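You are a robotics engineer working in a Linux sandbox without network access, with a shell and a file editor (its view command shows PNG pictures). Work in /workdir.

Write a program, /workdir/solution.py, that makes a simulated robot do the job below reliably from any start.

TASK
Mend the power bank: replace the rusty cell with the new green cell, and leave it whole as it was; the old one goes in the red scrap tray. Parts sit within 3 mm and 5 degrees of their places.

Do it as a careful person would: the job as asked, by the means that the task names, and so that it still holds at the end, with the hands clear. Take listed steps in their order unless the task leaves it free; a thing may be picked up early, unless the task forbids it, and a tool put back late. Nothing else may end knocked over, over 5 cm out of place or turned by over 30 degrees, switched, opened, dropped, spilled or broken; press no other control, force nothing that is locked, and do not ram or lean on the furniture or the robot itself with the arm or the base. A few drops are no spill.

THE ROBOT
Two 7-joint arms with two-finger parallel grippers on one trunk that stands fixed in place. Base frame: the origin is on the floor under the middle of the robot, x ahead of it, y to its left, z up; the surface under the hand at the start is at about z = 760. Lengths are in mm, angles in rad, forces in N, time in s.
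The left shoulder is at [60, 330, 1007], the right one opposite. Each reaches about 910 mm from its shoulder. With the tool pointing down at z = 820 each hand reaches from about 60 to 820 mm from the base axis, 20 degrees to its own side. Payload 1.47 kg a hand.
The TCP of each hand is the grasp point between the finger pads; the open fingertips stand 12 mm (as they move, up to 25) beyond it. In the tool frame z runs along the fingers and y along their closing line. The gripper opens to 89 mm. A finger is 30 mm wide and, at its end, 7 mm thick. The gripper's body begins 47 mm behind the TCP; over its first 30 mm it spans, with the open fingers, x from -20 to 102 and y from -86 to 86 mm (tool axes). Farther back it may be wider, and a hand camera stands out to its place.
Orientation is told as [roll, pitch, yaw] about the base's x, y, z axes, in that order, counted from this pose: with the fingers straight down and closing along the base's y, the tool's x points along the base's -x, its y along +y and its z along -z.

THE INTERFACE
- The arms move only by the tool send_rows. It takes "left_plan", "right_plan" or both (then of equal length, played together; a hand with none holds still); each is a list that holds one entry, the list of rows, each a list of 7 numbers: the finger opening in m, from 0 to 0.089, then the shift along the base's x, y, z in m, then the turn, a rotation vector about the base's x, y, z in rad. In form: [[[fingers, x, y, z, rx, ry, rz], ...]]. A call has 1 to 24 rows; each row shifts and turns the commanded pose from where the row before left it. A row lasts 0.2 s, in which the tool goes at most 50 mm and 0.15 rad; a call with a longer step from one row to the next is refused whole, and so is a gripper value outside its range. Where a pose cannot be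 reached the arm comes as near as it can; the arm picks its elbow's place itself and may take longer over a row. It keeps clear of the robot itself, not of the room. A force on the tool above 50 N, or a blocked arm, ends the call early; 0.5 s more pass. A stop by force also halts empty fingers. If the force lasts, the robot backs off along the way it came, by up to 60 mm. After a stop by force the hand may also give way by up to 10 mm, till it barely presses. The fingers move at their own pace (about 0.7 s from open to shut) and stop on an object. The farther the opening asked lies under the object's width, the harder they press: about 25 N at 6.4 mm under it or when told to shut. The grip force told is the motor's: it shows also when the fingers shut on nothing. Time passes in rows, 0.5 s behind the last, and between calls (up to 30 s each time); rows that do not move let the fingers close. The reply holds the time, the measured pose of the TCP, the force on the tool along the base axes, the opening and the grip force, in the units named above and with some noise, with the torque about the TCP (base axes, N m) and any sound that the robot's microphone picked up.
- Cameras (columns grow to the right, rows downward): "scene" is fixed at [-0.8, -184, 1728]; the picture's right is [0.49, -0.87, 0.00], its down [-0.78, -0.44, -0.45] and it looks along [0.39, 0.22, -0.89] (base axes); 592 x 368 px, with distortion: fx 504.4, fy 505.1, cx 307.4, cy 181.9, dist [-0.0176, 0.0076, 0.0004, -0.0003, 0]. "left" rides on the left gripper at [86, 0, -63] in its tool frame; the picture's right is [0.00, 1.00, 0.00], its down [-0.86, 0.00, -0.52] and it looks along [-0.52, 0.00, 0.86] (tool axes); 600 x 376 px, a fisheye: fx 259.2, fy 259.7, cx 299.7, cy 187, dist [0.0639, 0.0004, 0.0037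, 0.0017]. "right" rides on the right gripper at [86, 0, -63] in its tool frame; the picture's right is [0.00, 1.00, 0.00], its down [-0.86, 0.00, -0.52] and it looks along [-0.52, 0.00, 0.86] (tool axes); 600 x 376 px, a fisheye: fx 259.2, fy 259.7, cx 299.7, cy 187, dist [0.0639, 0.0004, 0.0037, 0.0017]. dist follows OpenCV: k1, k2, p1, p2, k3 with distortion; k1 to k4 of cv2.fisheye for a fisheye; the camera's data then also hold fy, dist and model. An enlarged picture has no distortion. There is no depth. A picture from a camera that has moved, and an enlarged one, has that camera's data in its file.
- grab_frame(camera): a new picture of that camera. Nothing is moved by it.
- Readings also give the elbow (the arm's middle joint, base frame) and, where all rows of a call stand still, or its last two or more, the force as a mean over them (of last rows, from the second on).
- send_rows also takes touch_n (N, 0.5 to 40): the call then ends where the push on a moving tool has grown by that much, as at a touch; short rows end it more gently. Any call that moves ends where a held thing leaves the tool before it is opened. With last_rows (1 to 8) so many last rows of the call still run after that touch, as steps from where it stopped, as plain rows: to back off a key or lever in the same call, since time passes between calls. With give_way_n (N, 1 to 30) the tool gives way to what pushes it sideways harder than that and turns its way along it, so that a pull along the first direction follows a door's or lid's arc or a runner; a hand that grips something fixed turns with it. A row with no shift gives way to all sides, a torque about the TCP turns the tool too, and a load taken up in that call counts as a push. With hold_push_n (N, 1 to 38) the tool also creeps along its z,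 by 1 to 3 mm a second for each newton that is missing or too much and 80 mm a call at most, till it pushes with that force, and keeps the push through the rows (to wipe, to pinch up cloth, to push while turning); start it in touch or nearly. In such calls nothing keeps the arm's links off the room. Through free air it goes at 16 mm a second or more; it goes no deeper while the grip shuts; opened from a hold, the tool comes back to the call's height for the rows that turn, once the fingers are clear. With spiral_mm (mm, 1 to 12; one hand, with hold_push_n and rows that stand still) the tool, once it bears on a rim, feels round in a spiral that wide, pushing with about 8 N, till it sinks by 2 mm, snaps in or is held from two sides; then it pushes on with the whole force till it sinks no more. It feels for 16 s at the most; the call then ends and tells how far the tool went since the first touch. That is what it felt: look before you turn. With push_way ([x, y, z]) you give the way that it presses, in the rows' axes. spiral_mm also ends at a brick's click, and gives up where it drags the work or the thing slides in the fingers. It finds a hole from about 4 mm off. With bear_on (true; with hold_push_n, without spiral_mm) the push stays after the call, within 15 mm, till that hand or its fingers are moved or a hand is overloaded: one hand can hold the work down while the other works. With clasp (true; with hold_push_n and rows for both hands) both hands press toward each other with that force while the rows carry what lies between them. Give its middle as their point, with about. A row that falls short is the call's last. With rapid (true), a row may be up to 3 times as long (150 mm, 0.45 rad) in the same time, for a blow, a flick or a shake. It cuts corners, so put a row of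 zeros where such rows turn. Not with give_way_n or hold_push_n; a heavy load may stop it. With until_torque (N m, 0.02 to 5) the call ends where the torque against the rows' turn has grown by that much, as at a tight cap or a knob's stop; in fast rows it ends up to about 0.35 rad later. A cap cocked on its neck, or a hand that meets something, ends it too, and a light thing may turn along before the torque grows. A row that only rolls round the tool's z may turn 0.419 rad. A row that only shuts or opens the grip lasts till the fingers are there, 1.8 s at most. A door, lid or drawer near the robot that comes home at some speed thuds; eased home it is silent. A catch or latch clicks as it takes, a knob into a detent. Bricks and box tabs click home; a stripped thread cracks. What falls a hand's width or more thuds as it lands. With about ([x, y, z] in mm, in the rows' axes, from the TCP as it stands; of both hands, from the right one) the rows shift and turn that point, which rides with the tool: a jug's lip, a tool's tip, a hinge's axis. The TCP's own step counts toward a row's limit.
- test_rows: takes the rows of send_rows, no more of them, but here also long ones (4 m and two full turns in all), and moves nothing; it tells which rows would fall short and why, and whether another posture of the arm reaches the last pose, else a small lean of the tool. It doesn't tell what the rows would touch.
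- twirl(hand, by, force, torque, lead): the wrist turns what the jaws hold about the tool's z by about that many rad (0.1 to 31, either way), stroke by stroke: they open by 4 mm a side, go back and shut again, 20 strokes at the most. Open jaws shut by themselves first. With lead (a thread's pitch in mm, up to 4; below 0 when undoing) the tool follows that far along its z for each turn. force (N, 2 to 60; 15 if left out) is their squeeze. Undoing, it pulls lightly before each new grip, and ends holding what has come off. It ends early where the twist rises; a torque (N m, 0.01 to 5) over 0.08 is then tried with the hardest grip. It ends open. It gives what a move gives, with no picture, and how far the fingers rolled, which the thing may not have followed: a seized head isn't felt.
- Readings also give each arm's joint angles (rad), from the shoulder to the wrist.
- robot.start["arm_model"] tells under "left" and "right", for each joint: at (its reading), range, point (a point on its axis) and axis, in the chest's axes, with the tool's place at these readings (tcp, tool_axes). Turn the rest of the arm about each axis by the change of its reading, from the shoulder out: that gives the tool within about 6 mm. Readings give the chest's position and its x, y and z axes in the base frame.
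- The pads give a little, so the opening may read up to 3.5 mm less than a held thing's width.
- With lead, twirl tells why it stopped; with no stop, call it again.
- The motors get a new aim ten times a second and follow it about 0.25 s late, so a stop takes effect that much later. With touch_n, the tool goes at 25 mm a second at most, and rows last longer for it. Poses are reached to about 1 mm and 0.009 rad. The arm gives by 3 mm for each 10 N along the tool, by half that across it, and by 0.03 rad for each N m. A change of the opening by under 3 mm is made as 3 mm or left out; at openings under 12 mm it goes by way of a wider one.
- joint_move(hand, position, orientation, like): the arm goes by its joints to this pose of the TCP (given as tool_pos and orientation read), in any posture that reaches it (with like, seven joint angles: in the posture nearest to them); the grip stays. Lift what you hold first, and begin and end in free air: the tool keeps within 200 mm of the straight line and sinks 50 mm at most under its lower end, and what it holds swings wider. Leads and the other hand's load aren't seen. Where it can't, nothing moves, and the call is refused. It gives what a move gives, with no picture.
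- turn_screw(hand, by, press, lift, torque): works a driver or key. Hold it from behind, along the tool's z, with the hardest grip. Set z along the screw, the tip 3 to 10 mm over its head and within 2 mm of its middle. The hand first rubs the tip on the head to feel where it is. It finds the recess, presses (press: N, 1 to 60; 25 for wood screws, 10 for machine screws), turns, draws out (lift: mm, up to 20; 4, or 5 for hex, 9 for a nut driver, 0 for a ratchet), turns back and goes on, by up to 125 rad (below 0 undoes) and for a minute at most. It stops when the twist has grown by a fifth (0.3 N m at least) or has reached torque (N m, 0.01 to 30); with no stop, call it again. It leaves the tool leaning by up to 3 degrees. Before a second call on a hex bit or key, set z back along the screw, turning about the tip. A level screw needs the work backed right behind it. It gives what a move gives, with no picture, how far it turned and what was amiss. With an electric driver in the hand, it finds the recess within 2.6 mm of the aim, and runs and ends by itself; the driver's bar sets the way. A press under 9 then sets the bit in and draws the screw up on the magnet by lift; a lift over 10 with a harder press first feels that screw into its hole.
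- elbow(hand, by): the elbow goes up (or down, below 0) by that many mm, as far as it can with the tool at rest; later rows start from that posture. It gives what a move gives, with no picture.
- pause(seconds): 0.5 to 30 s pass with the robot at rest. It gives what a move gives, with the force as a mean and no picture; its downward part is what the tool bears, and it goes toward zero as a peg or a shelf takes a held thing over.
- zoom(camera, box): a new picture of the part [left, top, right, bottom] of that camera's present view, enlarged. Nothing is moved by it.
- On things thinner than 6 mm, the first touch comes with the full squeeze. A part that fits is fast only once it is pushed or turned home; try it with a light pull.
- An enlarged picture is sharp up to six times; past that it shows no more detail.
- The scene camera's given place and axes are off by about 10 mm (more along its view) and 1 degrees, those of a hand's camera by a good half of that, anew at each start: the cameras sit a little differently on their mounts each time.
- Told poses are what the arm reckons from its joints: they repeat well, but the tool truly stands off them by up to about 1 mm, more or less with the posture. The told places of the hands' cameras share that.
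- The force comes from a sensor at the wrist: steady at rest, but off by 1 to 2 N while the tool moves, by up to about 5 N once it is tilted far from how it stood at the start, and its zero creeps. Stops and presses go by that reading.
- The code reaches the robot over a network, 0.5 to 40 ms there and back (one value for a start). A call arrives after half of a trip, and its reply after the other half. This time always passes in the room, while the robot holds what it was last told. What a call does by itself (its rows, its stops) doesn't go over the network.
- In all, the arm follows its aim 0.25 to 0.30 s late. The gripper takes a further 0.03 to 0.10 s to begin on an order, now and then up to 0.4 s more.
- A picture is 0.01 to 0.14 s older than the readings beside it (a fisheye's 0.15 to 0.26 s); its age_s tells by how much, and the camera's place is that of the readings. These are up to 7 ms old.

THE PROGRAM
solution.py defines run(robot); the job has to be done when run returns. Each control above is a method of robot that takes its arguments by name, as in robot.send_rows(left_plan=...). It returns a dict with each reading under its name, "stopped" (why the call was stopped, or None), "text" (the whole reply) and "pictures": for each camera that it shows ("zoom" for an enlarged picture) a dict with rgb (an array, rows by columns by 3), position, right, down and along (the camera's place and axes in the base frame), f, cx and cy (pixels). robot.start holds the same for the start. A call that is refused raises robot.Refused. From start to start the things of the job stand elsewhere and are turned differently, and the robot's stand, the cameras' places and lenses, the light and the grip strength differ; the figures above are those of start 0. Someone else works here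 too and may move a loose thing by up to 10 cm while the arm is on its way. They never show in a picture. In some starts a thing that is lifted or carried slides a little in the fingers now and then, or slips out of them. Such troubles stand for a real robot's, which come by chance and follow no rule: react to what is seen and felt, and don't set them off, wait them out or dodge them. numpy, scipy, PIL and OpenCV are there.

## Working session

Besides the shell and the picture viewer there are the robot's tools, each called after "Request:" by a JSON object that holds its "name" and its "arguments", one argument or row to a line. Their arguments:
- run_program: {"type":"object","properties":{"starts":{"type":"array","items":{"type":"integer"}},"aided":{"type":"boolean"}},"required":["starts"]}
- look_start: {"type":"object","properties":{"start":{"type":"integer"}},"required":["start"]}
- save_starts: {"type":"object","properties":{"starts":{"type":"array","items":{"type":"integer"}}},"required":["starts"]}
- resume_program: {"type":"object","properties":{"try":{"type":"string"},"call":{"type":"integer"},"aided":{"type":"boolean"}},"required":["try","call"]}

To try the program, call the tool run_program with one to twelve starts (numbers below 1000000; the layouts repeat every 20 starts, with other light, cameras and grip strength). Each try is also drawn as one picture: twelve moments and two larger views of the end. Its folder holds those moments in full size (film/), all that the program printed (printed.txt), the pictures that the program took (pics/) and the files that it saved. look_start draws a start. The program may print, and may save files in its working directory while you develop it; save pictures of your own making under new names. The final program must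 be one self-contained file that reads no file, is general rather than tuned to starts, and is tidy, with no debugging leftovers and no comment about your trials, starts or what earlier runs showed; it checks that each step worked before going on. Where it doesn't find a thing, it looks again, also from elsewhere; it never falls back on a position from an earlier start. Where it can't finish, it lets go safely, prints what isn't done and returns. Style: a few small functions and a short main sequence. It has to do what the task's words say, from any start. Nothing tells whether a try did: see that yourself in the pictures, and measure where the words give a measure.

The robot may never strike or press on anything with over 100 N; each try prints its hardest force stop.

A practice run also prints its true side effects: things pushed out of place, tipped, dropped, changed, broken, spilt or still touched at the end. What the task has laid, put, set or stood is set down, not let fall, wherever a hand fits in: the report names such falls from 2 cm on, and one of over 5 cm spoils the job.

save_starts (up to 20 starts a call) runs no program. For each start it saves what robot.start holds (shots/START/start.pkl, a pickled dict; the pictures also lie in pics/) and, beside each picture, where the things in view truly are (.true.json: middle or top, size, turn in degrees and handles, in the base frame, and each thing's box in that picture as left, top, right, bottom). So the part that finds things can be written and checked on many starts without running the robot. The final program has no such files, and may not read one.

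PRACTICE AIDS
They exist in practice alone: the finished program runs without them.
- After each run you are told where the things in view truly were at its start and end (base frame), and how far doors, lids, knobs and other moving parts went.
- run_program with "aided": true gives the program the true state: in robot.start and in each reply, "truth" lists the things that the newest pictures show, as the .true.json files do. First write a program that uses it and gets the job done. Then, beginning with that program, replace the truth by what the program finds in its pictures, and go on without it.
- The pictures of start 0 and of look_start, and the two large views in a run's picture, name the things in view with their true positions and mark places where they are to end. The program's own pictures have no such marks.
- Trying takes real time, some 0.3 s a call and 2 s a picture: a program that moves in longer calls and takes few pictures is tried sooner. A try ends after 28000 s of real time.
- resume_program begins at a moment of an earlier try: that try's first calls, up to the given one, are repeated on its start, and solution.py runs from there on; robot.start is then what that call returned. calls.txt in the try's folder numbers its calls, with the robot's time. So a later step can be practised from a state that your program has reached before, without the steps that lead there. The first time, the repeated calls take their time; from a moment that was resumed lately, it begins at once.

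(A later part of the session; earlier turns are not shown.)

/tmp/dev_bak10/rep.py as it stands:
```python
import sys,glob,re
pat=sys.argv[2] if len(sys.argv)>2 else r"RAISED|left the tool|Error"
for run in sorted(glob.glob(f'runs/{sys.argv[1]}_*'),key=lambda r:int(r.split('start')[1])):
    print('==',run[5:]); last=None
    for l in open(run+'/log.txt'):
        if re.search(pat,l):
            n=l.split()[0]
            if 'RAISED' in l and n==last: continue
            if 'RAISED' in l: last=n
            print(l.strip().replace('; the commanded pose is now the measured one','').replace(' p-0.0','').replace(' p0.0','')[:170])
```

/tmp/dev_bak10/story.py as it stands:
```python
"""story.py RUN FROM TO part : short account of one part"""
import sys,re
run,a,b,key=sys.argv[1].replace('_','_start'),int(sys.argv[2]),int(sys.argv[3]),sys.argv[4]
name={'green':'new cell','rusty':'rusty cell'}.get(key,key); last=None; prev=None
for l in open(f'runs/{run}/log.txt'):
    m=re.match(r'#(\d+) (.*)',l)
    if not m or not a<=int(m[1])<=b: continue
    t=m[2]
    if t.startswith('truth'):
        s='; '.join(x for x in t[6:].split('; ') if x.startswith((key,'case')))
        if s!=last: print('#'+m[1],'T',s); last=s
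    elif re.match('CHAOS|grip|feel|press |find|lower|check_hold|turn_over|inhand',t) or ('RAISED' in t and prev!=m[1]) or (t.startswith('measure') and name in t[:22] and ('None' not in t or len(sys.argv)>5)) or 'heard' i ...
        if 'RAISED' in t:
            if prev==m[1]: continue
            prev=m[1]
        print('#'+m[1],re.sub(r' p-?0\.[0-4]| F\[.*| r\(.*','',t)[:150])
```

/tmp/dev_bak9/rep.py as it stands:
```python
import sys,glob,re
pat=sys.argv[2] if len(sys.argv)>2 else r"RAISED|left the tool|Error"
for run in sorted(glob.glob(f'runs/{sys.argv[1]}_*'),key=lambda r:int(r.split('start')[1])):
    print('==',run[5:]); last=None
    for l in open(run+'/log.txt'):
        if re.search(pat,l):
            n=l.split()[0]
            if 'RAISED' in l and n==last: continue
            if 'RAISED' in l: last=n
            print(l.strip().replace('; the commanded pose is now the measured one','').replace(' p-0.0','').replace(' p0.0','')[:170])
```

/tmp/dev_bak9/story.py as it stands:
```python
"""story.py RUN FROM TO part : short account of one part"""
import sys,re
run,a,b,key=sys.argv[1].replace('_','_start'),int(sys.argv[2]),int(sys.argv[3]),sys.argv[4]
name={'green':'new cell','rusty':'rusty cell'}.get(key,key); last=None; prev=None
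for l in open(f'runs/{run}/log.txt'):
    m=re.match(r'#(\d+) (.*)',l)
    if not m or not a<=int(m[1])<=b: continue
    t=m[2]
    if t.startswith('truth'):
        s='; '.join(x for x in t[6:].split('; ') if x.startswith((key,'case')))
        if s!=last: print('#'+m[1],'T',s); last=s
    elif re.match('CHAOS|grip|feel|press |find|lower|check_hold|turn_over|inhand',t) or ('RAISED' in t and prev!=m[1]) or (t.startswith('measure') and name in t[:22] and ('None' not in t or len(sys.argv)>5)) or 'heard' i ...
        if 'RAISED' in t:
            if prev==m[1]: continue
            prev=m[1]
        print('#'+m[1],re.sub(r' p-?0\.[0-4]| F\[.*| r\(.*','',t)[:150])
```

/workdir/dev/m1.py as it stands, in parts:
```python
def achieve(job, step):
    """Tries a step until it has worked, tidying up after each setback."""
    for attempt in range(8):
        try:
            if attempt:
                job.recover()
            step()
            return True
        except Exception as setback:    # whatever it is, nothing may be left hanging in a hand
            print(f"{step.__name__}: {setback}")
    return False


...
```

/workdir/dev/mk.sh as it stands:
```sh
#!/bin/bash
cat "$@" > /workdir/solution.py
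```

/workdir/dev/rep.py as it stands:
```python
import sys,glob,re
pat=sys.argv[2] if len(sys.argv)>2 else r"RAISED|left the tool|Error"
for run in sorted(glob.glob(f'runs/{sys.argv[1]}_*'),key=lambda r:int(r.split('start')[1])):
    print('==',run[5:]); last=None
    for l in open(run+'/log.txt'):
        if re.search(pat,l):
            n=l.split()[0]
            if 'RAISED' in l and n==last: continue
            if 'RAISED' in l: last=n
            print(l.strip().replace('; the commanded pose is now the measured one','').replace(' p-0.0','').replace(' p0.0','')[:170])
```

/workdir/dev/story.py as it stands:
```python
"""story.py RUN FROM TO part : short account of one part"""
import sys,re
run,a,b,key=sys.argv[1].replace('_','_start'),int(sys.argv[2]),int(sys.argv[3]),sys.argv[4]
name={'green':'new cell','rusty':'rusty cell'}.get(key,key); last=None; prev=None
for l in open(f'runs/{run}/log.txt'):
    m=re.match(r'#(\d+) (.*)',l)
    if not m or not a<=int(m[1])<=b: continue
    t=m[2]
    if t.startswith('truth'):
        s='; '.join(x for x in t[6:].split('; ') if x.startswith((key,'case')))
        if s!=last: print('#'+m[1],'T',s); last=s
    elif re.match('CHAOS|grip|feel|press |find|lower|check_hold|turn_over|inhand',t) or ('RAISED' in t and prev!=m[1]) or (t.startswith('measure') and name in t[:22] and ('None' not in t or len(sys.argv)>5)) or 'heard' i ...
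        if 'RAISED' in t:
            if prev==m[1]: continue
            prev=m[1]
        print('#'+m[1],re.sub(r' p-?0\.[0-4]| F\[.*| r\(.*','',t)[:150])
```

```bash
cd /workdir; cp /tmp/dev_bak9/{base,vis,job,m1,log,res}.py dev/; sed -i 's/for attempt in range(8):/for attempt in range(16):/' dev/m1.py
dev/mk.sh dev/base.py dev/vis.py dev/job.py dev/m1.py dev/log.py; python -c "import solution"; rm -f log.txt; cat dev/m1.py
```

```text
def achieve(job, step):
    """Tries a step until it has worked, tidying up after each setback."""
    for attempt in range(16):
        try:
            if attempt:
                job.recover()
            step()
            return True
        except Exception as setback:    # whatever it is, nothing may be left hanging in a hand
            print(f"{step.__name__}: {setback}")
    return False


def run(robot):
    job = Job(robot)
    steps = [job.survey, job.dismantle, job.scrap_old_cell, job.fit_new_cell, job.fit_clips, job.fit_lid, job.put_back]
    while steps and achieve(job, steps[0]):
        steps.pop(0)
    achieve(job, job.let_go)
    print("Not done: " + ", ".join(step.__name__ for step in steps) if steps else "The power bank is mended.")
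```

Request:
{"name": "run_program", "arguments": {
  "starts": [210,211,212,213,214,215,216,217,218,219],
  "aided": true
}}

```text
start 210: the program ran to its end; ended at 441 s after 350 calls; force stops 0; side effects: none; picture: runs/066_start210/film.png
truly, at the start (base frame, mm): power bank case middle [557.0, -206.0, 773.0], turned -77.0 degrees; green cell middle [496.0, -37.0, 769.0], turned -85.0 degrees; power bank lid middle [557.0, -206.0, 780.0], turned -77.0 degrees; red scrap tray top [411.0, 262.0, 764.0], turned -99.0 degrees; cell rest middle [406.0, 85.0, 766.0], turned -91.0 degrees; leaflet middle [594.0, 251.0, 893.0], turned -88.0 degrees; red scrap tray middle [411.0, 262.0, 772.0], turned -99.0 degrees; suction cup middle [750.0, -110.0, 781.0], turned 90.0 degrees; warming plate middle [785.0, 150.0, 794.0], turned 90.0 degrees
truly, at the end (base frame, mm): power bank case middle [556.0, -207.0, 773.0], turned -77.0 degrees; green cell middle [538.0, -196.0, 772.0], turned -77.0 degrees; power bank lid middle [556.0, -207.0, 780.0], turned -77.0 degrees; rusty cell middle [406.0, 246.0, 773.0], turned -100.0 degrees; red scrap tray top [411.0, 262.0, 764.0], turned -99.0 degrees; suction cup middle [750.0, -110.0, 781.0], turned 90.0 degrees; cell rest middle [406.0, 85.0, 766.0], turned -91.0 degrees; red scrap tray middle [411.0, 262.0, 772.0], turned -99.0 degrees; warming plate middle [785.0, 150.0, 794.0], turned 90.0 degrees
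truly, parts that move: screwdriver swivel cap turns from 0 (shut) to 360 (open) degrees: -0 at the start, -0 to -0 on the way, -0 at the end
The power bank is mended.

start 211: the program ran to its end; ended at 608 s after 473 calls; force stops 0; side effects: none; picture: runs/066_start211/film.png
truly, at the start (base frame, mm): power bank case middle [561.0, -136.0, 773.0], turned -135.0 degrees; green cell middle [336.0, -68.0, 769.0], turned -6.0 degrees; power bank lid middle [561.0, -136.0, 780.0], turned -135.0 degrees; red scrap tray top [370.0, 181.0, 764.0], turned -92.0 degrees; leaflet middle [554.0, 190.0, 893.0], turned -90.0 degrees; cell rest middle [392.0, 17.0, 766.0], turned -105.0 degrees; red scrap tray middle [370.0, 181.0, 772.0], turned -92.0 degrees; warming plate middle [735.0, 100.0, 794.0], turned 90.0 degrees; suction cup middle [700.0, -160.0, 781.0], turned 90.0 degrees
truly, at the end (base frame, mm): power bank case middle [562.0, -136.0, 773.0], turned -135.0 degrees; green cell middle [563.0, -114.0, 772.0], turned -135.0 degrees; power bank lid middle [562.0, -136.0, 780.0], turned -135.0 degrees; red scrap tray top [370.0, 182.0, 764.0], turned -92.0 degrees; suction cup middle [700.0, -160.0, 781.0], turned 90.0 degrees; cell rest middle [392.0, 17.0, 766.0], turned -105.0 degrees; warming plate middle [735.0, 100.0, 794.0], turned 90.0 degrees; leaflet middle [554.0, 190.0, 893.0], turned -90.0 degrees; red scrap tray middle [370.0, 182.0, 772.0], turned -92.0 degrees
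truly, parts that move: screwdriver swivel cap turns from 0 (shut) to 360 (open) degrees: -0 at the start, -0 to -0 on the way, -0 at the end
dismantle: the end clip slipped out of the fingers
The power bank is mended.

start 212: the program ran to its end; ended at 463 s after 353 calls; force stops 0; side effects: none; picture: runs/066_start212/film.png
truly, at the start (base frame, mm): power bank case middle [506.0, -262.0, 773.0], turned -1.0 degrees; green cell middle [502.0, -164.0, 769.0], turned -61.0 degrees; power bank lid middle [506.0, -262.0, 780.0], turned -1.0 degrees; red scrap tray top [414.0, 139.0, 764.0], turned -99.0 degrees; leaflet middle [591.0, 144.0, 893.0], turned -92.0 degrees; cell rest middle [436.0, -56.0, 766.0], turned -112.0 degrees; red scrap tray middle [414.0, 139.0, 772.0], turned -99.0 degrees; warming plate middle [785.0, 50.0, 794.0], turned 90.0 degrees; suction cup middle [750.0, -210.0, 781.0], turned 90.0 degrees
truly, at the end (base frame, mm): power bank case middle [506.0, -262.0, 773.0], turned -1.0 degrees; green cell middle [490.0, -276.0, 772.0], turned -1.0 degrees; power bank lid middle [506.0, -262.0, 780.0], turned -1.0 degrees; rusty cell middle [411.0, 126.0, 773.0], turned -100.0 degrees; red scrap tray top [414.0, 139.0, 764.0], turned -99.0 degrees; cell rest middle [436.0, -56.0, 766.0], turned -112.0 degrees; suction cup middle [750.0, -210.0, 781.0], turned 90.0 degrees; leaflet middle [591.0, 144.0, 893.0], turned -92.0 degrees; warming plate middle [785.0, 50.0, 794.0], turned 90.0 degrees; red scrap tray middle [414.0, 139.0, 772.0], turned -99.0 degrees
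truly, parts that move: screwdriver swivel cap turns from 0 (shut) to 360 (open) degrees: -0 at the start, -0 to -0 on the way, -0 at the end
The power bank is mended.

start 213: the program ran to its end; ended at 518 s after 385 calls; force stops 0; side effects: none; picture: runs/066_start213/film.png
truly, at the start (base frame, mm): power bank case middle [470.0, -209.0, 773.0], turned -170.0 degrees; green cell middle [384.0, -55.0, 769.0], turned -167.0 degrees; power bank lid middle [470.0, -209.0, 780.0], turned -170.0 degrees; red scrap tray top [372.0, 217.0, 764.0], turned -83.0 degrees; leaflet middle [543.0, 197.0, 893.0], turned -88.0 degrees; cell rest middle [387.0, 58.0, 766.0], turned -112.0 degrees; red scrap tray middle [372.0, 217.0, 772.0], turned -83.0 degrees; warming plate middle [735.0, 100.0, 794.0], turned 90.0 degrees; suction cup middle [700.0, -160.0, 781.0], turned 90.0 degrees
truly, at the end (base frame, mm): power bank case middle [469.0, -209.0, 773.0], turned -171.0 degrees; green cell middle [482.0, -192.0, 772.0], turned -171.0 degrees; power bank lid middle [469.0, -209.0, 780.0], turned -171.0 degrees; rusty cell middle [373.0, 206.0, 773.0], turned -84.0 degrees; red scrap tray top [372.0, 218.0, 764.0], turned -83.0 degrees; suction cup middle [700.0, -160.0, 781.0], turned 90.0 degrees; cell rest middle [387.0, 58.0, 766.0], turned -112.0 degrees; leaflet middle [543.0, 197.0, 893.0], turned -88.0 degrees; warming plate middle [735.0, 100.0, 794.0], turned 90.0 degrees; red scrap tray middle [372.0, 218.0, 772.0], turned -83.0 degrees
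truly, parts that move: screwdriver swivel cap turns from 0 (shut) to 360 (open) degrees: -0 at the start, -0 to -0 on the way, -0 at the end
The power bank is mended.

start 214: the program ran to its end; ended at 551 s after 465 calls; force stops 0; side effects: none; picture: runs/066_start214/film.png
truly, at the start (base frame, mm): power bank case middle [423.0, -14.0, 773.0], turned -33.0 degrees; green cell middle [323.0, 194.0, 769.0], turned -42.0 degrees; power bank lid middle [423.0, -14.0, 780.0], turned -33.0 degrees; red scrap tray top [375.0, 313.0, 764.0], turned -100.0 degrees; leaflet middle [554.0, 290.0, 893.0], turned -90.0 degrees; red scrap tray middle [375.0, 313.0, 772.0], turned -100.0 degrees; cell rest middle [414.0, 112.0, 766.0], turned -87.0 degrees; warming plate middle [735.0, 200.0, 794.0], turned 90.0 degrees; suction cup middle [700.0, -60.0, 781.0], turned 90.0 degrees
truly, at the end (base frame, mm): power bank case middle [423.0, -15.0, 773.0], turned -33.0 degrees; green cell middle [402.0, -18.0, 772.0], turned -33.0 degrees; power bank lid middle [423.0, -15.0, 780.0], turned -33.0 degrees; rusty cell middle [373.0, 299.0, 773.0], turned -102.0 degrees; red scrap tray top [375.0, 314.0, 764.0], turned -100.0 degrees; cell rest middle [414.0, 112.0, 766.0], turned -87.0 degrees; suction cup middle [700.0, -60.0, 781.0], turned 90.0 degrees; leaflet middle [554.0, 290.0, 893.0], turned -90.0 degrees; red scrap tray middle [375.0, 314.0, 772.0], turned -100.0 degrees; warming plate middle [735.0, 200.0, 794.0], turned 90.0 degrees
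truly, parts that move: screwdriver swivel cap turns from 0 (shut) to 360 (open) degrees: -0 at the start, -0 to -0 on the way, -0 at the end
dismantle: the power bank slipped out of the fingers
fit_new_cell: the new cell slipped out of the fingers
fit_clips: the end clip does not find its seat
put_back: the power bank slipped out of the fingers
The power bank is mended.

start 215: the program ran to its end; ended at 464 s after 359 calls; force stops 0; side effects: none; picture: runs/066_start215/film.png
truly, at the start (base frame, mm): power bank case middle [346.0, -157.0, 773.0], turned -65.0 degrees; green cell middle [499.0, -138.0, 769.0], turned 25.0 degrees; power bank lid middle [346.0, -157.0, 780.0], turned -65.0 degrees; red scrap tray top [326.0, 145.0, 764.0], turned -83.0 degrees; leaflet middle [504.0, 140.0, 893.0], turned -90.0 degrees; red scrap tray middle [326.0, 145.0, 772.0], turned -83.0 degrees; cell rest middle [361.0, -6.0, 766.0], turned -103.0 degrees; warming plate middle [685.0, 50.0, 794.0], turned 90.0 degrees; suction cup middle [650.0, -210.0, 781.0], turned 90.0 degrees
truly, at the end (base frame, mm): power bank case middle [345.0, -157.0, 773.0], turned -65.0 degrees; green cell middle [325.0, -149.0, 772.0], turned -65.0 degrees; power bank lid middle [345.0, -157.0, 780.0], turned -65.0 degrees; rusty cell middle [326.0, 134.0, 773.0], turned -83.0 degrees; red scrap tray top [326.0, 146.0, 764.0], turned -83.0 degrees; cell rest middle [361.0, -6.0, 766.0], turned -103.0 degrees; red scrap tray middle [326.0, 146.0, 772.0], turned -83.0 degrees; suction cup middle [650.0, -210.0, 781.0], turned 90.0 degrees; leaflet middle [505.0, 142.0, 893.0], turned -90.0 degrees; warming plate middle [685.0, 50.0, 794.0], turned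 90.0 degrees
truly, parts that move: screwdriver swivel cap turns from 0 (shut) to 360 (open) degrees: -0 at the start, -0 to -0 on the way, -0 at the end
The power bank is mended.

start 216: the program ran to its end; ended at 448 s after 345 calls; force stops 0; side effects: none; picture: runs/066_start216/film.png
truly, at the start (base frame, mm): power bank case middle [531.0, -208.0, 773.0], turned -78.0 degrees; green cell middle [378.0, -166.0, 769.0], turned 98.0 degrees; power bank lid middle [531.0, -208.0, 780.0], turned -78.0 degrees; red scrap tray top [371.0, 86.0, 764.0], turned -109.0 degrees; leaflet middle [552.0, 102.0, 893.0], turned -90.0 degrees; red scrap tray middle [371.0, 86.0, 772.0], turned -109.0 degrees; cell rest middle [409.0, -53.0, 766.0], turned -93.0 degrees; suction cup middle [700.0, -260.0, 781.0], turned 90.0 degrees; warming plate middle [735.0, 0.0, 794.0], turned 90.0 degrees
truly, at the end (base frame, mm): power bank case middle [532.0, -209.0, 773.0], turned -78.0 degrees; green cell middle [515.0, -197.0, 772.0], turned -78.0 degrees; power bank lid middle [532.0, -209.0, 780.0], turned -78.0 degrees; rusty cell middle [367.0, 73.0, 773.0], turned -108.0 degrees; red scrap tray top [371.0, 86.0, 764.0], turned -109.0 degrees; suction cup middle [700.0, -260.0, 781.0], turned 90.0 degrees; cell rest middle [409.0, -53.0, 766.0], turned -93.0 degrees; warming plate middle [735.0, 0.0, 794.0], turned 90.0 degrees; leaflet middle [552.0, 102.0, 893.0], turned -90.0 degrees; red scrap tray middle [371.0, 86.0, 772.0], turned -109.0 degrees; magnifying glass middle [895.0, -90.0, 769.0], turned 98.0 degrees
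truly, parts that move: screwdriver swivel cap turns from 0 (shut) to 360 (open) degrees: -0 at the start, -0 to -0 on the way, -0 at the end
The power bank is mended.

start 217: the program ran to its end; ended at 556 s after 417 calls; force stops 0; side effects: none; picture: runs/066_start217/film.png
truly, at the start (base frame, mm): power bank case middle [546.0, -312.0, 773.0], turned -150.0 degrees; green cell middle [372.0, -242.0, 769.0], turned -15.0 degrees; power bank lid middle [546.0, -312.0, 780.0], turned -150.0 degrees; red scrap tray top [325.0, 79.0, 764.0], turned -77.0 degrees; leaflet middle [504.0, 90.0, 893.0], turned -90.0 degrees; cell rest middle [343.0, -63.0, 766.0], turned -106.0 degrees; red scrap tray middle [325.0, 79.0, 772.0], turned -77.0 degrees; warming plate middle [685.0, 0.0, 794.0], turned 90.0 degrees; warming plate power key middle [755.0, -80.0, 793.0], slid to -0.0 (shut 0.0, open 2.0); suction cup middle [650.0, -260.0, 781.0], turned 90.0 degrees; warming plate heat dial middle [764.0, 77.0, 788.0], turned to 0.0 degrees (shut 0.0, open 240.0); warming plate cord middle [672.0, 205.0, 767.0]; warming plate plug middle [680.0, 293.0, 818.0], turned 0.0 degrees
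truly, at the end (base frame, mm): power bank case middle [547.0, -313.0, 773.0], turned -150.0 degrees; green cell middle [552.0, -293.0, 772.0], turned -150.0 degrees; power bank lid middle [547.0, -313.0, 780.0], turned -150.0 degrees; rusty cell middle [330.0, 67.0, 773.0], turned -76.0 degrees; red scrap tray top [326.0, 80.0, 764.0], turned -77.0 degrees; suction cup middle [650.0, -260.0, 781.0], turned 90.0 degrees; warming plate power key middle [755.0, -80.0, 793.0], slid to -0.0 (shut 0.0, open 2.0); cell rest middle [343.0, -63.0, 766.0], turned -106.0 degrees; warming plate middle [685.0, 0.0, 794.0], turned 90.0 degrees; leaflet middle [504.0, 90.0, 893.0], turned -90.0 degrees; magnifying glass middle [845.0, -90.0, 769.0], turned 98.0 degrees
truly, parts that move: warming plate power key slides from 0 (shut) to 2 (open) mm: -0 at the start, -0 to -0 on the way, -0 at the end; warming plate heat dial turns from 0 (shut) to 240 (open) degrees: 0 at the start, 0 to 0 on the way, 0 at the end; screwdriver swivel cap turns from 0 (shut) to 360 (open) degrees: -0 at the start, -0 to -0 on the way, -0 at the end
The power bank is mended.

start 218: the program ran to its end; ended at 467 s after 349 calls; force stops 0; side effects: none; picture: runs/066_start218/film.png
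truly, at the start (base frame, mm): power bank case middle [599.0, -92.0, 773.0], turned -89.0 degrees; green cell middle [497.0, 122.0, 769.0], turned 143.0 degrees; power bank lid middle [599.0, -92.0, 780.0], turned -89.0 degrees; red scrap tray top [487.0, 275.0, 764.0], turned -101.0 degrees; red scrap tray middle [487.0, 275.0, 772.0], turned -101.0 degrees; leaflet middle [654.0, 240.0, 893.0], turned -90.0 degrees; cell rest middle [481.0, 40.0, 766.0], turned -112.0 degrees
truly, at the end (base frame, mm): power bank case middle [599.0, -92.0, 773.0], turned -89.0 degrees; green cell middle [584.0, -77.0, 772.0], turned -90.0 degrees; power bank lid middle [599.0, -92.0, 780.0], turned -89.0 degrees; rusty cell middle [483.0, 256.0, 773.0], turned -101.0 degrees; red scrap tray top [487.0, 275.0, 764.0], turned -101.0 degrees; cell rest middle [481.0, 40.0, 766.0], turned -112.0 degrees; suction cup middle [800.0, -110.0, 781.0], turned 90.0 degrees; leaflet middle [654.0, 240.0, 893.0], turned -90.0 degrees; warming plate middle [835.0, 150.0, 794.0], turned 90.0 degrees; red scrap tray middle [487.0, 275.0, 772.0], turned -101.0 degrees
truly, parts that move: screwdriver swivel cap turns from 0 (shut) to 360 (open) degrees: -0 at the start, -0 to -0 on the way, -0 at the end
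The power bank is mended.

start 219: the program ran to its end; ended at 534 s after 410 calls; force stops 0; side effects: none; picture: runs/066_start219/film.png
truly, at the start (base frame, mm): power bank case middle [581.0, -99.0, 773.0], turned -75.0 degrees; green cell middle [452.0, 140.0, 769.0], turned -14.0 degrees; power bank lid middle [581.0, -99.0, 780.0], turned -75.0 degrees; red scrap tray top [463.0, 226.0, 764.0], turned -82.0 degrees; red scrap tray middle [463.0, 226.0, 772.0], turned -82.0 degrees; cell rest middle [465.0, 48.0, 766.0], turned -106.0 degrees; leaflet middle [638.0, 290.0, 893.0], turned -91.0 degrees
truly, at the end (base frame, mm): power bank case middle [582.0, -98.0, 773.0], turned -75.0 degrees; green cell middle [564.0, -88.0, 772.0], turned -75.0 degrees; power bank lid middle [582.0, -98.0, 780.0], turned -75.0 degrees; rusty cell middle [461.0, 211.0, 773.0], turned 98.0 degrees; red scrap tray top [463.0, 226.0, 764.0], turned -82.0 degrees; cell rest middle [465.0, 48.0, 766.0], turned -106.0 degrees; suction cup middle [800.0, -60.0, 781.0], turned 90.0 degrees; red scrap tray middle [463.0, 226.0, 772.0], turned -82.0 degrees; leaflet middle [638.0, 290.0, 893.0], turned -91.0 degrees; warming plate middle [835.0, 200.0, 794.0], turned 90.0 degrees
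truly, parts that move: screwdriver swivel cap turns from 0 (shut) to 360 (open) degrees: -0 at the start, -0 to -0 on the way, -0 at the end
scrap_old_cell: the rusty cell slipped out of the fingers
fit_new_cell: the new cell was hemmed in
fit_new_cell: the new cell slipped out of the fingers
The power bank is mended.
```

```bash
cd /workdir; python dev/rep.py 066; for r in runs/066_*; do echo $r; grep " truth " $r/log.txt | grep clip | tail -3 | head -1 | cut -c1-260; done; grep " truth " runs/066_start211/log.txt | grep rusty | tail -1;  python dev/story.py 066_214 270 380 clip | head -70
```

```text
== 066_start210
== 066_start211
#135 reply 214.1 ['heard: pop', 'stopped in row 16 (right hand): the held thing left the tool'] [390.6, -247.1, 869.5]
#135 draw_off [7.0] RAISED the end clip slipped out of the fingers
== 066_start212
== 066_start213
== 066_start214
#56 reply 73.0 ['stopped in row 2 (right hand): the held thing left the tool'] [423.4, -13.7, 833.3]
#56 travel [(390.5 -173.2 832.8 y90.0 p-25.8)] RAISED the power bank slipped out of the fingers
#189 reply 260.7 ['stopped in row 5 (right hand): the held thing left the tool'] [466.6, -142.0, 824.0]
#189 travel [(467.0 -142.7 823.6 y89.6)] RAISED the new cell slipped out of the fingers
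#344 offer [(394.8 -155.2 760.0 y-90.6)] RAISED the end clip does not find its seat
#441 reply 526.5 ['stopped in row 2 (right hand): the held thing left the tool'] [397.8, -149.9, 830.4]
#441 travel [(423.9 -14.4 806.9 y147.5)] RAISED the power bank slipped out of the fingers
== 066_start215
== 066_start216
== 066_start217
== 066_start218
== 066_start219
#144 reply 209.5 ['stopped in row 8 (right hand): the held thing left the tool'] [465.1, -1.6, 827.6]
#144 travel [(474.1 217.4 828.1 y-81.5 p8.1)] RAISED the rusty cell slipped out of the fingers
#208 take [new cell (459.1 -144.1 762.6 y-90.7)] RAISED the new cell was hemmed in
#212 reply 305.4 ['stopped in row 1 (right hand): the held thing left the tool'] [570.4, -184.5, 802.0]
#212 feel [(568.0 -186.4 772.3 y-90.0)] RAISED the new cell slipped out of the fingers
runs/066_start210
#295 truth case [435 -198 773] -89/0; green [421 -183 772] -89/9; green [450 -184 772] -89/9; clip [435 -162 785] -90/0; clip [435 -204 785] -90/0; lid [432 -360 770] -91/0; rusty [406 246 773] -100/10
runs/066_start211
#432 truth case [396 -261 773] -90/0; green [381 -246 772] -90/9; green [410 -247 772] -90/9; clip [396 -225 785] 90/0; clip [396 -267 785] -90/0; lid [487 -262 806] -90/0; rusty [364 166 773] -90/36
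runs/066_start212
#293 truth case [434 -305 773] -90/0; green [420 -290 772] -90/9; green [449 -291 772] -90/9; clip [434 -269 785] -90/0; clip [434 -311 785] -90/0; lid [430 -466 770] -90/0
runs/066_start213
#336 truth case [385 -256 773] -90/0; green [370 -241 772] -90/9; green [399 -242 772] -90/9; clip [385 -220 785] -89/0; clip [385 -262 785] -90/0; lid [380 -414 770] 89/0
runs/066_start214
#394 truth case [398 -151 773] -92/0; green [384 -137 772] -92/9; green [413 -137 772] -92/9; clip [399 -115 785] -92/0; clip [398 -157 785] -92/0; lid [390 -318 770] -90/0
runs/066_start215
#319 truth case [342 -310 773] -90/0; green [327 -295 772] -90/63; green [357 -296 772] -90/9; clip [342 -274 785] -90/0; clip [342 -316 785] -91/0; lid [432 -311 806] -91/0
runs/066_start216
#288 truth case [388 -352 773] -90/0; green [373 -337 772] -90/9; green [403 -338 772] -90/9; clip [388 -316 785] -90/0; clip [388 -358 785] -90/0; lid [388 -509 770] -90/0
runs/066_start217
#359 truth case [347 -367 773] -91/0; green [333 -352 772] -91/9; green [362 -353 772] -91/9; clip [347 -331 785] -91/0; clip [347 -373 785] -91/0; lid [340 -523 770] 90/0
runs/066_start218
#288 truth case [492 -209 773] -90/0; green [478 -194 772] -90/9; green [507 -195 772] -90/27; clip [492 -173 785] -90/0; clip [492 -215 785] -89/0; lid [490 -370 770] -90/0
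runs/066_start219
#355 truth case [477 -155 773] -92/0; green [463 -140 772] -92/135; green [492 -142 772] -92/9; clip [478 -119 785] -92/0; clip [477 -161 785] -92/0; lid [474 -318 770] -91/0; rusty [461 211 773] 98/63
#471 truth case [562 -136 773] -135/0; green [563 -114 772] -135/9; green [583 -135 772] -135/9; clip [588 -110 785] 45/0; clip [558 -140 785] -135/0; lid [562 -136 780] -135/0; rusty [364 166 773] -90/36
#276 reply 350.6 ['heard: snap'] [396.4, -161.9, 812.3]
#276 press [(386.4 -162.2 788.0 y89.7) 32] -> None
#278 press_home [middle clip] -> None heard: snap
#282 T case [395 -155 773] -91/0; clip [395 -161 785] -92/0
#286 T case [395 -155 773] -91/0; clip [486 -280 763] -90/0
#286 measure [end clip (486.0 -278.8 760.0 y-89.9)] 3 -> (485.9 -279.5 760.0 y-89.9) 1.00 0.99 0.49 1.00 0.99 0.17
#293 feel [(485.9 -279.5 783.5 y90.1) 3] -> -1.0
#294 grip [end clip (485.9 -279.5 760.0 y-89.9)] -> None
#299 T case [395 -155 773] -91/0; clip [485 -121 797] -91/0; clip [395 -161 785] -92/0
#299 inhand end clip [  0.   -0.1 -21.9] yaw -1 tilt 0 hold (-0.0 -0.0 23.4 y-180.0)
#301 T case [395 -155 773] -91/0; clip [485 -121 797] -91/0
#301 inhand end clip [  0.   -0.1 -21.9] yaw -1 tilt 0 hold (-0.0 -0.0 23.4 y-180.0)
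#301 measure [end clip (484.9 -121.0 795.5 y-90.4)] 1 -> (484.9 -122.5 795.5 y-90.4) 0.69 0.81 0.00 0.69 0.81 0.41
#301 check_hold [] -> None (-1.5 0.0 23.4 y-180.0)
#305 feel [(395.2 -118.1 813.9 y89.4)] -> 0.4
#310 press [(395.2 -118.1 797.9 y89.4) 13] -> None
#312 T case [395 -155 773] -91/0; clip [396 -118 790] -91/5; clip [395 -161 785] -92/0
#312 inhand end clip [ -0.3  -0.4 -20.6] yaw 0 tilt 5 hold (-1.5 0.0 23.4 y-180.0)
#312 measure [end clip (395.6 -119.1 787.2 y-90.5)] 1 -> (395.6 -118.7 787.2 y-90.5) 0.41 0.78 0.41 0.42 0.78 0.41
#312 check_hold [] -> None (-1.1 0.0 23.4 y-180.0)
#314 feel [(395.2 -119.7 813.9 y89.4)] -> -0.4
#317 press [(395.2 -119.7 797.9 y89.4) 13] -> None
#319 T case [396 -154 773] -91/0; clip [395 -121 790] -91/5; clip [396 -160 785] -92/0
#319 inhand end clip [ -0.7   0.2 -21.1] yaw 0 tilt 5 hold (-1.1 0.0 23.4 y-180.0)
#319 measure [end clip (395.2 -121.4 787.7 y-90.5)] 1 -> (395.2 -121.6 787.7 y-90.5) 0.41 0.74 0.41 0.42 0.74 0.41
#319 check_hold [] -> None (-1.3 -0.0 23.4 y-180.0)
#321 feel [(395.2 -117.1 813.9 y89.4)] -> 0.4
#326 press [(395.2 -117.1 797.9 y89.4) 13] -> None
#328 T case [397 -154 773] -91/0; clip [395 -118 790] -91/5; clip [397 -160 785] -92/0
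#328 inhand end clip [ -0.9   0.5 -20.8] yaw 0 tilt 5 hold (-1.3 -0.0 23.4 y-180.0)
#328 measure [end clip (395.5 -118.4 787.4 y-91.0)] 1 -> (395.5 -118.1 787.4 y-91.0) 0.41 0.76 0.41 0.42 0.76 0.41
#328 check_hold [] -> None (-1.0 0.0 23.4 y-180.0)
#330 feel [(396.4 -118.6 813.9 y89.4)] -> 0.2
#335 press [(396.4 -118.6 797.9 y89.4) 13] -> None
#337 T case [398 -153 773] -92/0; clip [395 -119 790] -91/5; clip [398 -159 785] -92/0
#337 inhand end clip [ -0.1   0.5 -20.8] yaw 0 tilt 5 hold (-1.0 0.0 23.4 y-180.0)
#337 measure [end clip (395.5 -119.9 787.4 y-90.5)] 1 -> (395.5 -120.2 787.4 y-90.5) 0.41 0.76 0.41 0.42 0.76 0.41
#337 check_hold [] -> None (-1.3 -0.0 23.4 y-180.0)
#339 feel [(394.0 -118.3 813.9 y89.4)] -> 0.2
#341 press [(394.0 -118.3 797.9 y89.4) 13] -> None
#343 T case [399 -152 773] -92/0; clip [394 -119 790] -91/5; clip [399 -158 785] -92/0
#343 inhand end clip [ -0.2   0.2 -21. ] yaw 0 tilt 5 hold (-1.3 -0.0 23.4 y-180.0)
#343 measure [end clip (394.2 -120.0 787.6 y-90.6)] 1 -> (394.2 -119.8 787.6 y-90.6) 0.42 0.76 0.41 0.42 0.76 0.41
#343 check_hold [] -> None (-1.1 -0.0 23.4 y-180.0)
#344 offer [(394.8 -155.2 760.0 y-90.6)] RAISED the end clip does not find its seat
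#348 feel [(485.5 -277.4 771.4 y90.0)] -> 12.8
#348 lower [(485.5 -278.5 760.0 y-90.0)] -> 0.8 
#354 T case [399 -152 773] -92/0; clip [399 -158 785] -92/0
#358 T case [399 -152 773] -92/0; clip [485 -278 763] -90/0
#358 measure [end clip (484.8 -278.5 760.0 y-89.9)] 3 -> (484.8 -278.1 760.0 y-89.9) 1.00 0.99 0.28 1.00 0.99 0.19
#364 feel [(484.8 -278.1 783.5 y90.1) 3] -> 0.3
#365 grip [end clip (484.8 -278.1 760.0 y-89.9)] -> None
#370 T case [399 -152 773] -92/0; clip [490 -119 799] -92/0; clip [399 -158 785] -92/0
#370 inhand end clip [  0.4  -0.3 -20.6] yaw -1 tilt 0 hold (0.4 -0.0 24.0 y180.0)
#372 T case [399 -152 773] -92/0; clip [490 -119 799] -92/0
#372 inhand end clip [  0.4  -0.3 -20.6] yaw -1 tilt 0 hold (0.4 -0.0 24.0 y180.0)
#372 measure [end clip (489.7 -119.0 795.6 y-91.4)] 1 -> (489.7 -119.0 795.6 y-91.4) 0.68 0.84 0.40 0.68 0.84 0.40
#372 check_hold [] -> None (0.4 -0.0 24.0 y180.0)
#376 feel [(399.6 -116.8 814.5 y88.7)] -> 0.1
#378 reply 456.3 ['heard: snap'] [399.8, -116.1, 805.8]
#378 press [(399.6 -116.8 798.5 y88.7) 13] -> None
```

Request:
{"name": "run_program", "arguments": {
  "starts": [220,221,222,223,224,225,226,227,228,229],
  "aided": true
}}

```text
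start 220: the program ran to its end; ended at 458 s after 359 calls; force stops 0; side effects: none; picture: runs/067_start220/film.png
truly, at the start (base frame, mm): power bank case middle [395.0, -224.0, 773.0], turned -19.0 degrees; green cell middle [511.0, -167.0, 769.0], turned 2.0 degrees; power bank lid middle [395.0, -224.0, 780.0], turned -19.0 degrees; red scrap tray top [311.0, 131.0, 764.0], turned -95.0 degrees; leaflet middle [486.0, 161.0, 893.0], turned -89.0 degrees; cell rest middle [334.0, -17.0, 766.0], turned -68.0 degrees; warming plate middle [685.0, 50.0, 794.0], turned 90.0 degrees; red scrap tray middle [311.0, 131.0, 772.0], turned -95.0 degrees; suction cup middle [650.0, -210.0, 781.0], turned 90.0 degrees; warming plate cord middle [672.0, 255.0, 767.0]; warming plate plug middle [680.0, 343.0, 818.0], turned 0.0 degrees; magnifying glass middle [845.0, -40.0, 769.0], turned 98.0 degrees
truly, at the end (base frame, mm): power bank case middle [395.0, -224.0, 773.0], turned -19.0 degrees; green cell middle [377.0, -233.0, 772.0], turned -19.0 degrees; power bank lid middle [395.0, -224.0, 780.0], turned -19.0 degrees; rusty cell middle [310.0, 117.0, 773.0], turned -94.0 degrees; red scrap tray top [311.0, 132.0, 764.0], turned -95.0 degrees; cell rest middle [334.0, -17.0, 766.0], turned -68.0 degrees; suction cup middle [650.0, -210.0, 781.0], turned 90.0 degrees; red scrap tray middle [311.0, 132.0, 772.0], turned -95.0 degrees; leaflet middle [486.0, 161.0, 893.0], turned -89.0 degrees; warming plate middle [685.0, 50.0, 794.0], turned 90.0 degrees
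truly, parts that move: screwdriver swivel cap turns from 0 (shut) to 360 (open) degrees: -0 at the start, -0 to -0 on the way, -0 at the end
The power bank is mended.

start 221: the program ran to its end; ended at 456 s after 366 calls; force stops 0; side effects: none; picture: runs/067_start221/film.png
truly, at the start (base frame, mm): power bank case middle [448.0, -148.0, 773.0], turned -114.0 degrees; green cell middle [416.0, -38.0, 769.0], turned -133.0 degrees; power bank lid middle [448.0, -148.0, 780.0], turned -114.0 degrees; red scrap tray top [367.0, 242.0, 764.0], turned -95.0 degrees; cell rest middle [363.0, 57.0, 766.0], turned -83.0 degrees; leaflet middle [537.0, 265.0, 893.0], turned -90.0 degrees; red scrap tray middle [367.0, 242.0, 772.0], turned -95.0 degrees
truly, at the end (base frame, mm): power bank case middle [448.0, -148.0, 773.0], turned -114.0 degrees; green cell middle [442.0, -127.0, 772.0], turned -114.0 degrees; power bank lid middle [448.0, -148.0, 780.0], turned -114.0 degrees; red scrap tray top [367.0, 243.0, 764.0], turned -95.0 degrees; cell rest middle [363.0, 57.0, 766.0], turned -83.0 degrees; suction cup middle [700.0, -110.0, 781.0], turned 90.0 degrees; leaflet middle [537.0, 265.0, 893.0], turned -90.0 degrees; red scrap tray middle [367.0, 243.0, 772.0], turned -95.0 degrees; warming plate middle [735.0, 150.0, 794.0], turned 90.0 degrees
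truly, parts that move: screwdriver swivel cap turns from 0 (shut) to 360 (open) degrees: -0 at the start, -0 to -0 on the way, -0 at the end
The power bank is mended.

start 222: the program ran to its end; ended at 463 s after 366 calls; force stops 0; side effects: none; picture: runs/067_start222/film.png
truly, at the start (base frame, mm): power bank case middle [462.0, -157.0, 773.0], turned -93.0 degrees; green cell middle [572.0, -263.0, 769.0], turned -76.0 degrees; power bank lid middle [462.0, -157.0, 780.0], turned -93.0 degrees; red scrap tray top [414.0, 172.0, 764.0], turned -78.0 degrees; cell rest middle [457.0, -8.0, 766.0], turned -98.0 degrees; red scrap tray middle [414.0, 172.0, 772.0], turned -78.0 degrees; leaflet middle [604.0, 190.0, 893.0], turned -90.0 degrees; suction cup middle [750.0, -160.0, 781.0], turned 90.0 degrees
truly, at the end (base frame, mm): power bank case middle [462.0, -157.0, 773.0], turned -93.0 degrees; green cell middle [448.0, -142.0, 772.0], turned -94.0 degrees; power bank lid middle [462.0, -157.0, 780.0], turned -93.0 degrees; rusty cell middle [417.0, 159.0, 773.0], turned -77.0 degrees; red scrap tray top [414.0, 172.0, 764.0], turned -78.0 degrees; cell rest middle [457.0, -8.0, 766.0], turned -98.0 degrees; suction cup middle [750.0, -160.0, 781.0], turned 90.0 degrees; red scrap tray middle [414.0, 172.0, 772.0], turned -78.0 degrees; leaflet middle [604.0, 190.0, 893.0], turned -90.0 degrees; warming plate middle [785.0, 100.0, 794.0], turned 90.0 degrees
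truly, parts that move: screwdriver swivel cap turns from 0 (shut) to 360 (open) degrees: -0 at the start, -0 to -0 on the way, -0 at the end
fit_clips: the end clip slipped out of the fingers
The power bank is mended.

start 223: the program ran to its end; ended at 592 s after 440 calls; force stops 0; side effects: none; picture: runs/067_start223/film.png
truly, at the start (base frame, mm): power bank case middle [375.0, -283.0, 773.0], turned -42.0 degrees; green cell middle [272.0, -99.0, 769.0], turned -128.0 degrees; power bank lid middle [375.0, -283.0, 780.0], turned -42.0 degrees; red scrap tray top [327.0, 80.0, 764.0], turned -90.0 degrees; leaflet middle [484.0, 90.0, 893.0], turned -90.0 degrees; cell rest middle [335.0, -69.0, 766.0], turned -103.0 degrees; red scrap tray middle [327.0, 80.0, 772.0], turned -90.0 degrees; warming plate middle [685.0, 0.0, 794.0], turned 90.0 degrees; suction cup middle [650.0, -260.0, 781.0], turned 90.0 degrees
truly, at the end (base frame, mm): power bank case middle [376.0, -284.0, 773.0], turned -42.0 degrees; green cell middle [355.0, -284.0, 772.0], turned -41.0 degrees; power bank lid middle [376.0, -284.0, 780.0], turned -42.0 degrees; rusty cell middle [325.0, 68.0, 773.0], turned 89.0 degrees; red scrap tray top [327.0, 80.0, 764.0], turned -90.0 degrees; cell rest middle [335.0, -69.0, 766.0], turned -103.0 degrees; suction cup middle [650.0, -260.0, 781.0], turned 90.0 degrees; leaflet middle [484.0, 90.0, 893.0], turned -90.0 degrees; red scrap tray middle [327.0, 80.0, 772.0], turned -90.0 degrees; warming plate middle [685.0, 0.0, 794.0], turned 90.0 degrees
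dismantle: the end clip slipped out of the fingers
scrap_old_cell: the rusty cell slipped out of the fingers
The power bank is mended.

start 224: the program ran to its end; ended at 476 s after 370 calls; force stops 0; side effects: none; picture: runs/067_start224/film.png
truly, at the start (base frame, mm): power bank case middle [513.0, -93.0, 773.0], turned -108.0 degrees; green cell middle [694.0, -102.0, 769.0], turned -147.0 degrees; power bank lid middle [513.0, -93.0, 780.0], turned -108.0 degrees; red scrap tray top [477.0, 270.0, 764.0], turned -93.0 degrees; cell rest middle [448.0, 118.0, 766.0], turned -105.0 degrees; leaflet middle [644.0, 233.0, 893.0], turned -89.0 degrees; red scrap tray middle [477.0, 270.0, 772.0], turned -93.0 degrees
truly, at the end (base frame, mm): power bank case middle [514.0, -92.0, 773.0], turned -108.0 degrees; green cell middle [505.0, -74.0, 772.0], turned -108.0 degrees; power bank lid middle [514.0, -92.0, 780.0], turned -108.0 degrees; rusty cell middle [477.0, 252.0, 773.0], turned -94.0 degrees; red scrap tray top [477.0, 270.0, 764.0], turned -93.0 degrees; cell rest middle [448.0, 118.0, 766.0], turned -105.0 degrees; suction cup middle [800.0, -110.0, 781.0], turned 90.0 degrees; leaflet middle [644.0, 233.0, 893.0], turned -89.0 degrees; red scrap tray middle [477.0, 270.0, 772.0], turned -93.0 degrees; warming plate middle [835.0, 150.0, 794.0], turned 90.0 degrees
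truly, parts that move: screwdriver swivel cap turns from 0 (shut) to 360 (open) degrees: -0 at the start, -0 to -0 on the way, -0 at the end
fit_clips: the middle clip is not between the fingers
The power bank is mended.

start 225: the program ran to its end; ended at 450 s after 348 calls; force stops 0; side effects: none; picture: runs/067_start225/film.png
truly, at the start (base frame, mm): power bank case middle [553.0, -263.0, 773.0], turned -42.0 degrees; green cell middle [418.0, -257.0, 769.0], turned -131.0 degrees; power bank lid middle [553.0, -263.0, 780.0], turned -42.0 degrees; red scrap tray top [356.0, 139.0, 764.0], turned -86.0 degrees; leaflet middle [552.0, 138.0, 893.0], turned -91.0 degrees; cell rest middle [375.0, -56.0, 766.0], turned -55.0 degrees; red scrap tray middle [356.0, 139.0, 772.0], turned -86.0 degrees; warming plate middle [735.0, 50.0, 794.0], turned 90.0 degrees; suction cup middle [700.0, -210.0, 781.0], turned 90.0 degrees
truly, at the end (base frame, mm): power bank case middle [554.0, -262.0, 773.0], turned -43.0 degrees; green cell middle [533.0, -262.0, 772.0], turned -42.0 degrees; power bank lid middle [554.0, -262.0, 780.0], turned -42.0 degrees; rusty cell middle [357.0, 125.0, 773.0], turned -87.0 degrees; red scrap tray top [356.0, 139.0, 764.0], turned -86.0 degrees; suction cup middle [700.0, -210.0, 781.0], turned 90.0 degrees; cell rest middle [375.0, -56.0, 766.0], turned -55.0 degrees; warming plate middle [735.0, 50.0, 794.0], turned 90.0 degrees; leaflet middle [552.0, 138.0, 893.0], turned -91.0 degrees; magnifying glass middle [895.0, -40.0, 769.0], turned 98.0 degrees
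truly, parts that move: screwdriver swivel cap turns from 0 (shut) to 360 (open) degrees: -0 at the start, -0 to -0 on the way, -0 at the end
The power bank is mended.

start 226: the program ran to its end; ended at 496 s after 379 calls; force stops 0; side effects: none; picture: runs/067_start226/film.png
truly, at the start (base frame, mm): power bank case middle [493.0, -203.0, 773.0], turned -68.0 degrees; green cell middle [389.0, -94.0, 769.0], turned 59.0 degrees; power bank lid middle [493.0, -203.0, 780.0], turned -68.0 degrees; red scrap tray top [363.0, 255.0, 764.0], turned -82.0 degrees; leaflet middle [540.0, 178.0, 893.0], turned -89.0 degrees; cell rest middle [369.0, 18.0, 766.0], turned -121.0 degrees; red scrap tray middle [363.0, 255.0, 772.0], turned -82.0 degrees; warming plate middle [735.0, 150.0, 794.0], turned 90.0 degrees; suction cup middle [700.0, -110.0, 781.0], turned 90.0 degrees
truly, at the end (base frame, mm): power bank case middle [493.0, -203.0, 773.0], turned -68.0 degrees; green cell middle [474.0, -196.0, 772.0], turned -67.0 degrees; power bank lid middle [493.0, -203.0, 780.0], turned -68.0 degrees; red scrap tray top [363.0, 255.0, 764.0], turned -82.0 degrees; suction cup middle [700.0, -110.0, 781.0], turned 90.0 degrees; cell rest middle [369.0, 18.0, 766.0], turned -121.0 degrees; leaflet middle [540.0, 178.0, 893.0], turned -89.0 degrees; red scrap tray middle [363.0, 255.0, 772.0], turned -82.0 degrees; warming plate middle [735.0, 150.0, 794.0], turned 90.0 degrees
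truly, parts that move: screwdriver swivel cap turns from 0 (shut) to 360 (open) degrees: -0 at the start, -0 to -0 on the way, -0 at the end
fit_clips: the middle clip is not between the fingers
The power bank is mended.

start 227: the program ran to its end; ended at 526 s after 390 calls; force stops 0; side effects: none; picture: runs/067_start227/film.png
truly, at the start (base frame, mm): power bank case middle [423.0, -142.0, 773.0], turned -143.0 degrees; green cell middle [566.0, -229.0, 769.0], turned -112.0 degrees; power bank lid middle [423.0, -142.0, 780.0], turned -143.0 degrees; red scrap tray top [412.0, 165.0, 764.0], turned -101.0 degrees; leaflet middle [584.0, 151.0, 893.0], turned -90.0 degrees; red scrap tray middle [412.0, 165.0, 772.0], turned -101.0 degrees; cell rest middle [420.0, -9.0, 766.0], turned -102.0 degrees; warming plate middle [785.0, 50.0, 794.0], turned 90.0 degrees; suction cup middle [750.0, -210.0, 781.0], turned 90.0 degrees
truly, at the end (base frame, mm): power bank case middle [423.0, -142.0, 773.0], turned -143.0 degrees; green cell middle [426.0, -121.0, 772.0], turned -143.0 degrees; power bank lid middle [423.0, -142.0, 780.0], turned -143.0 degrees; rusty cell middle [410.0, 154.0, 773.0], turned -103.0 degrees; red scrap tray top [413.0, 166.0, 764.0], turned -101.0 degrees; cell rest middle [420.0, -9.0, 766.0], turned -102.0 degrees; leaflet middle [584.0, 151.0, 893.0], turned -90.0 degrees; red scrap tray middle [413.0, 166.0, 772.0], turned -101.0 degrees; suction cup middle [750.0, -210.0, 781.0], turned 90.0 degrees; warming plate middle [785.0, 50.0, 794.0], turned 90.0 degrees
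truly, parts that move: screwdriver swivel cap turns from 0 (shut) to 360 (open) degrees: -0 at the start, -0 to -0 on the way, -0 at the end
The power bank is mended.

start 228: the program ran to its end; ended at 504 s after 372 calls; force stops 0; side effects: none; picture: runs/067_start228/film.png
truly, at the start (base frame, mm): power bank case middle [533.0, -227.0, 773.0], turned -81.0 degrees; green cell middle [457.0, -116.0, 769.0], turned -29.0 degrees; power bank lid middle [533.0, -227.0, 780.0], turned -81.0 degrees; red scrap tray top [454.0, 129.0, 764.0], turned -90.0 degrees; red scrap tray middle [454.0, 129.0, 772.0], turned -90.0 degrees; cell rest middle [439.0, -23.0, 766.0], turned -81.0 degrees; leaflet middle [645.0, 109.0, 893.0], turned -89.0 degrees
truly, at the end (base frame, mm): power bank case middle [533.0, -226.0, 773.0], turned -81.0 degrees; green cell middle [516.0, -213.0, 772.0], turned -81.0 degrees; power bank lid middle [533.0, -226.0, 780.0], turned -81.0 degrees; rusty cell middle [454.0, 118.0, 773.0], turned -90.0 degrees; red scrap tray top [454.0, 129.0, 764.0], turned -90.0 degrees; cell rest middle [439.0, -23.0, 766.0], turned -81.0 degrees; suction cup middle [800.0, -210.0, 781.0], turned 90.0 degrees; leaflet middle [645.0, 109.0, 893.0], turned -89.0 degrees; red scrap tray middle [454.0, 129.0, 772.0], turned -90.0 degrees; warming plate middle [835.0, 50.0, 794.0], turned 90.0 degrees
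truly, parts that move: screwdriver swivel cap turns from 0 (shut) to 360 (open) degrees: -0 at the start, -0 to -0 on the way, -0 at the end
scrap_old_cell: the rusty cell slipped out of the fingers
scrap_old_cell: the rusty cell slipped out of the fingers
The power bank is mended.

start 229: the program ran to its end; ended at 451 s after 342 calls; force stops 0; side effects: none; picture: runs/067_start229/film.png
truly, at the start (base frame, mm): power bank case middle [327.0, -242.0, 773.0], turned -88.0 degrees; green cell middle [518.0, -328.0, 769.0], turned 44.0 degrees; power bank lid middle [327.0, -242.0, 780.0], turned -88.0 degrees; red scrap tray top [324.0, 89.0, 764.0], turned -87.0 degrees; leaflet middle [495.0, 111.0, 893.0], turned -88.0 degrees; cell rest middle [339.0, -74.0, 766.0], turned -114.0 degrees; red scrap tray middle [324.0, 89.0, 772.0], turned -87.0 degrees; warming plate middle [685.0, 0.0, 794.0], turned 90.0 degrees; suction cup middle [650.0, -260.0, 781.0], turned 90.0 degrees; warming plate cord middle [672.0, 205.0, 767.0]; warming plate plug middle [680.0, 293.0, 818.0], turned 0.0 degrees
truly, at the end (base frame, mm): power bank case middle [327.0, -242.0, 773.0], turned -89.0 degrees; green cell middle [312.0, -227.0, 772.0], turned -89.0 degrees; power bank lid middle [327.0, -242.0, 780.0], turned -89.0 degrees; rusty cell middle [325.0, 76.0, 773.0], turned -86.0 degrees; red scrap tray top [324.0, 89.0, 764.0], turned -87.0 degrees; cell rest middle [339.0, -74.0, 766.0], turned -114.0 degrees; suction cup middle [650.0, -260.0, 781.0], turned 90.0 degrees; red scrap tray middle [324.0, 89.0, 772.0], turned -87.0 degrees; leaflet middle [495.0, 111.0, 893.0], turned -88.0 degrees
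truly, parts that move: screwdriver swivel cap turns from 0 (shut) to 360 (open) degrees: -0 at the start, -0 to -0 on the way, -0 at the end
The power bank is mended.
```

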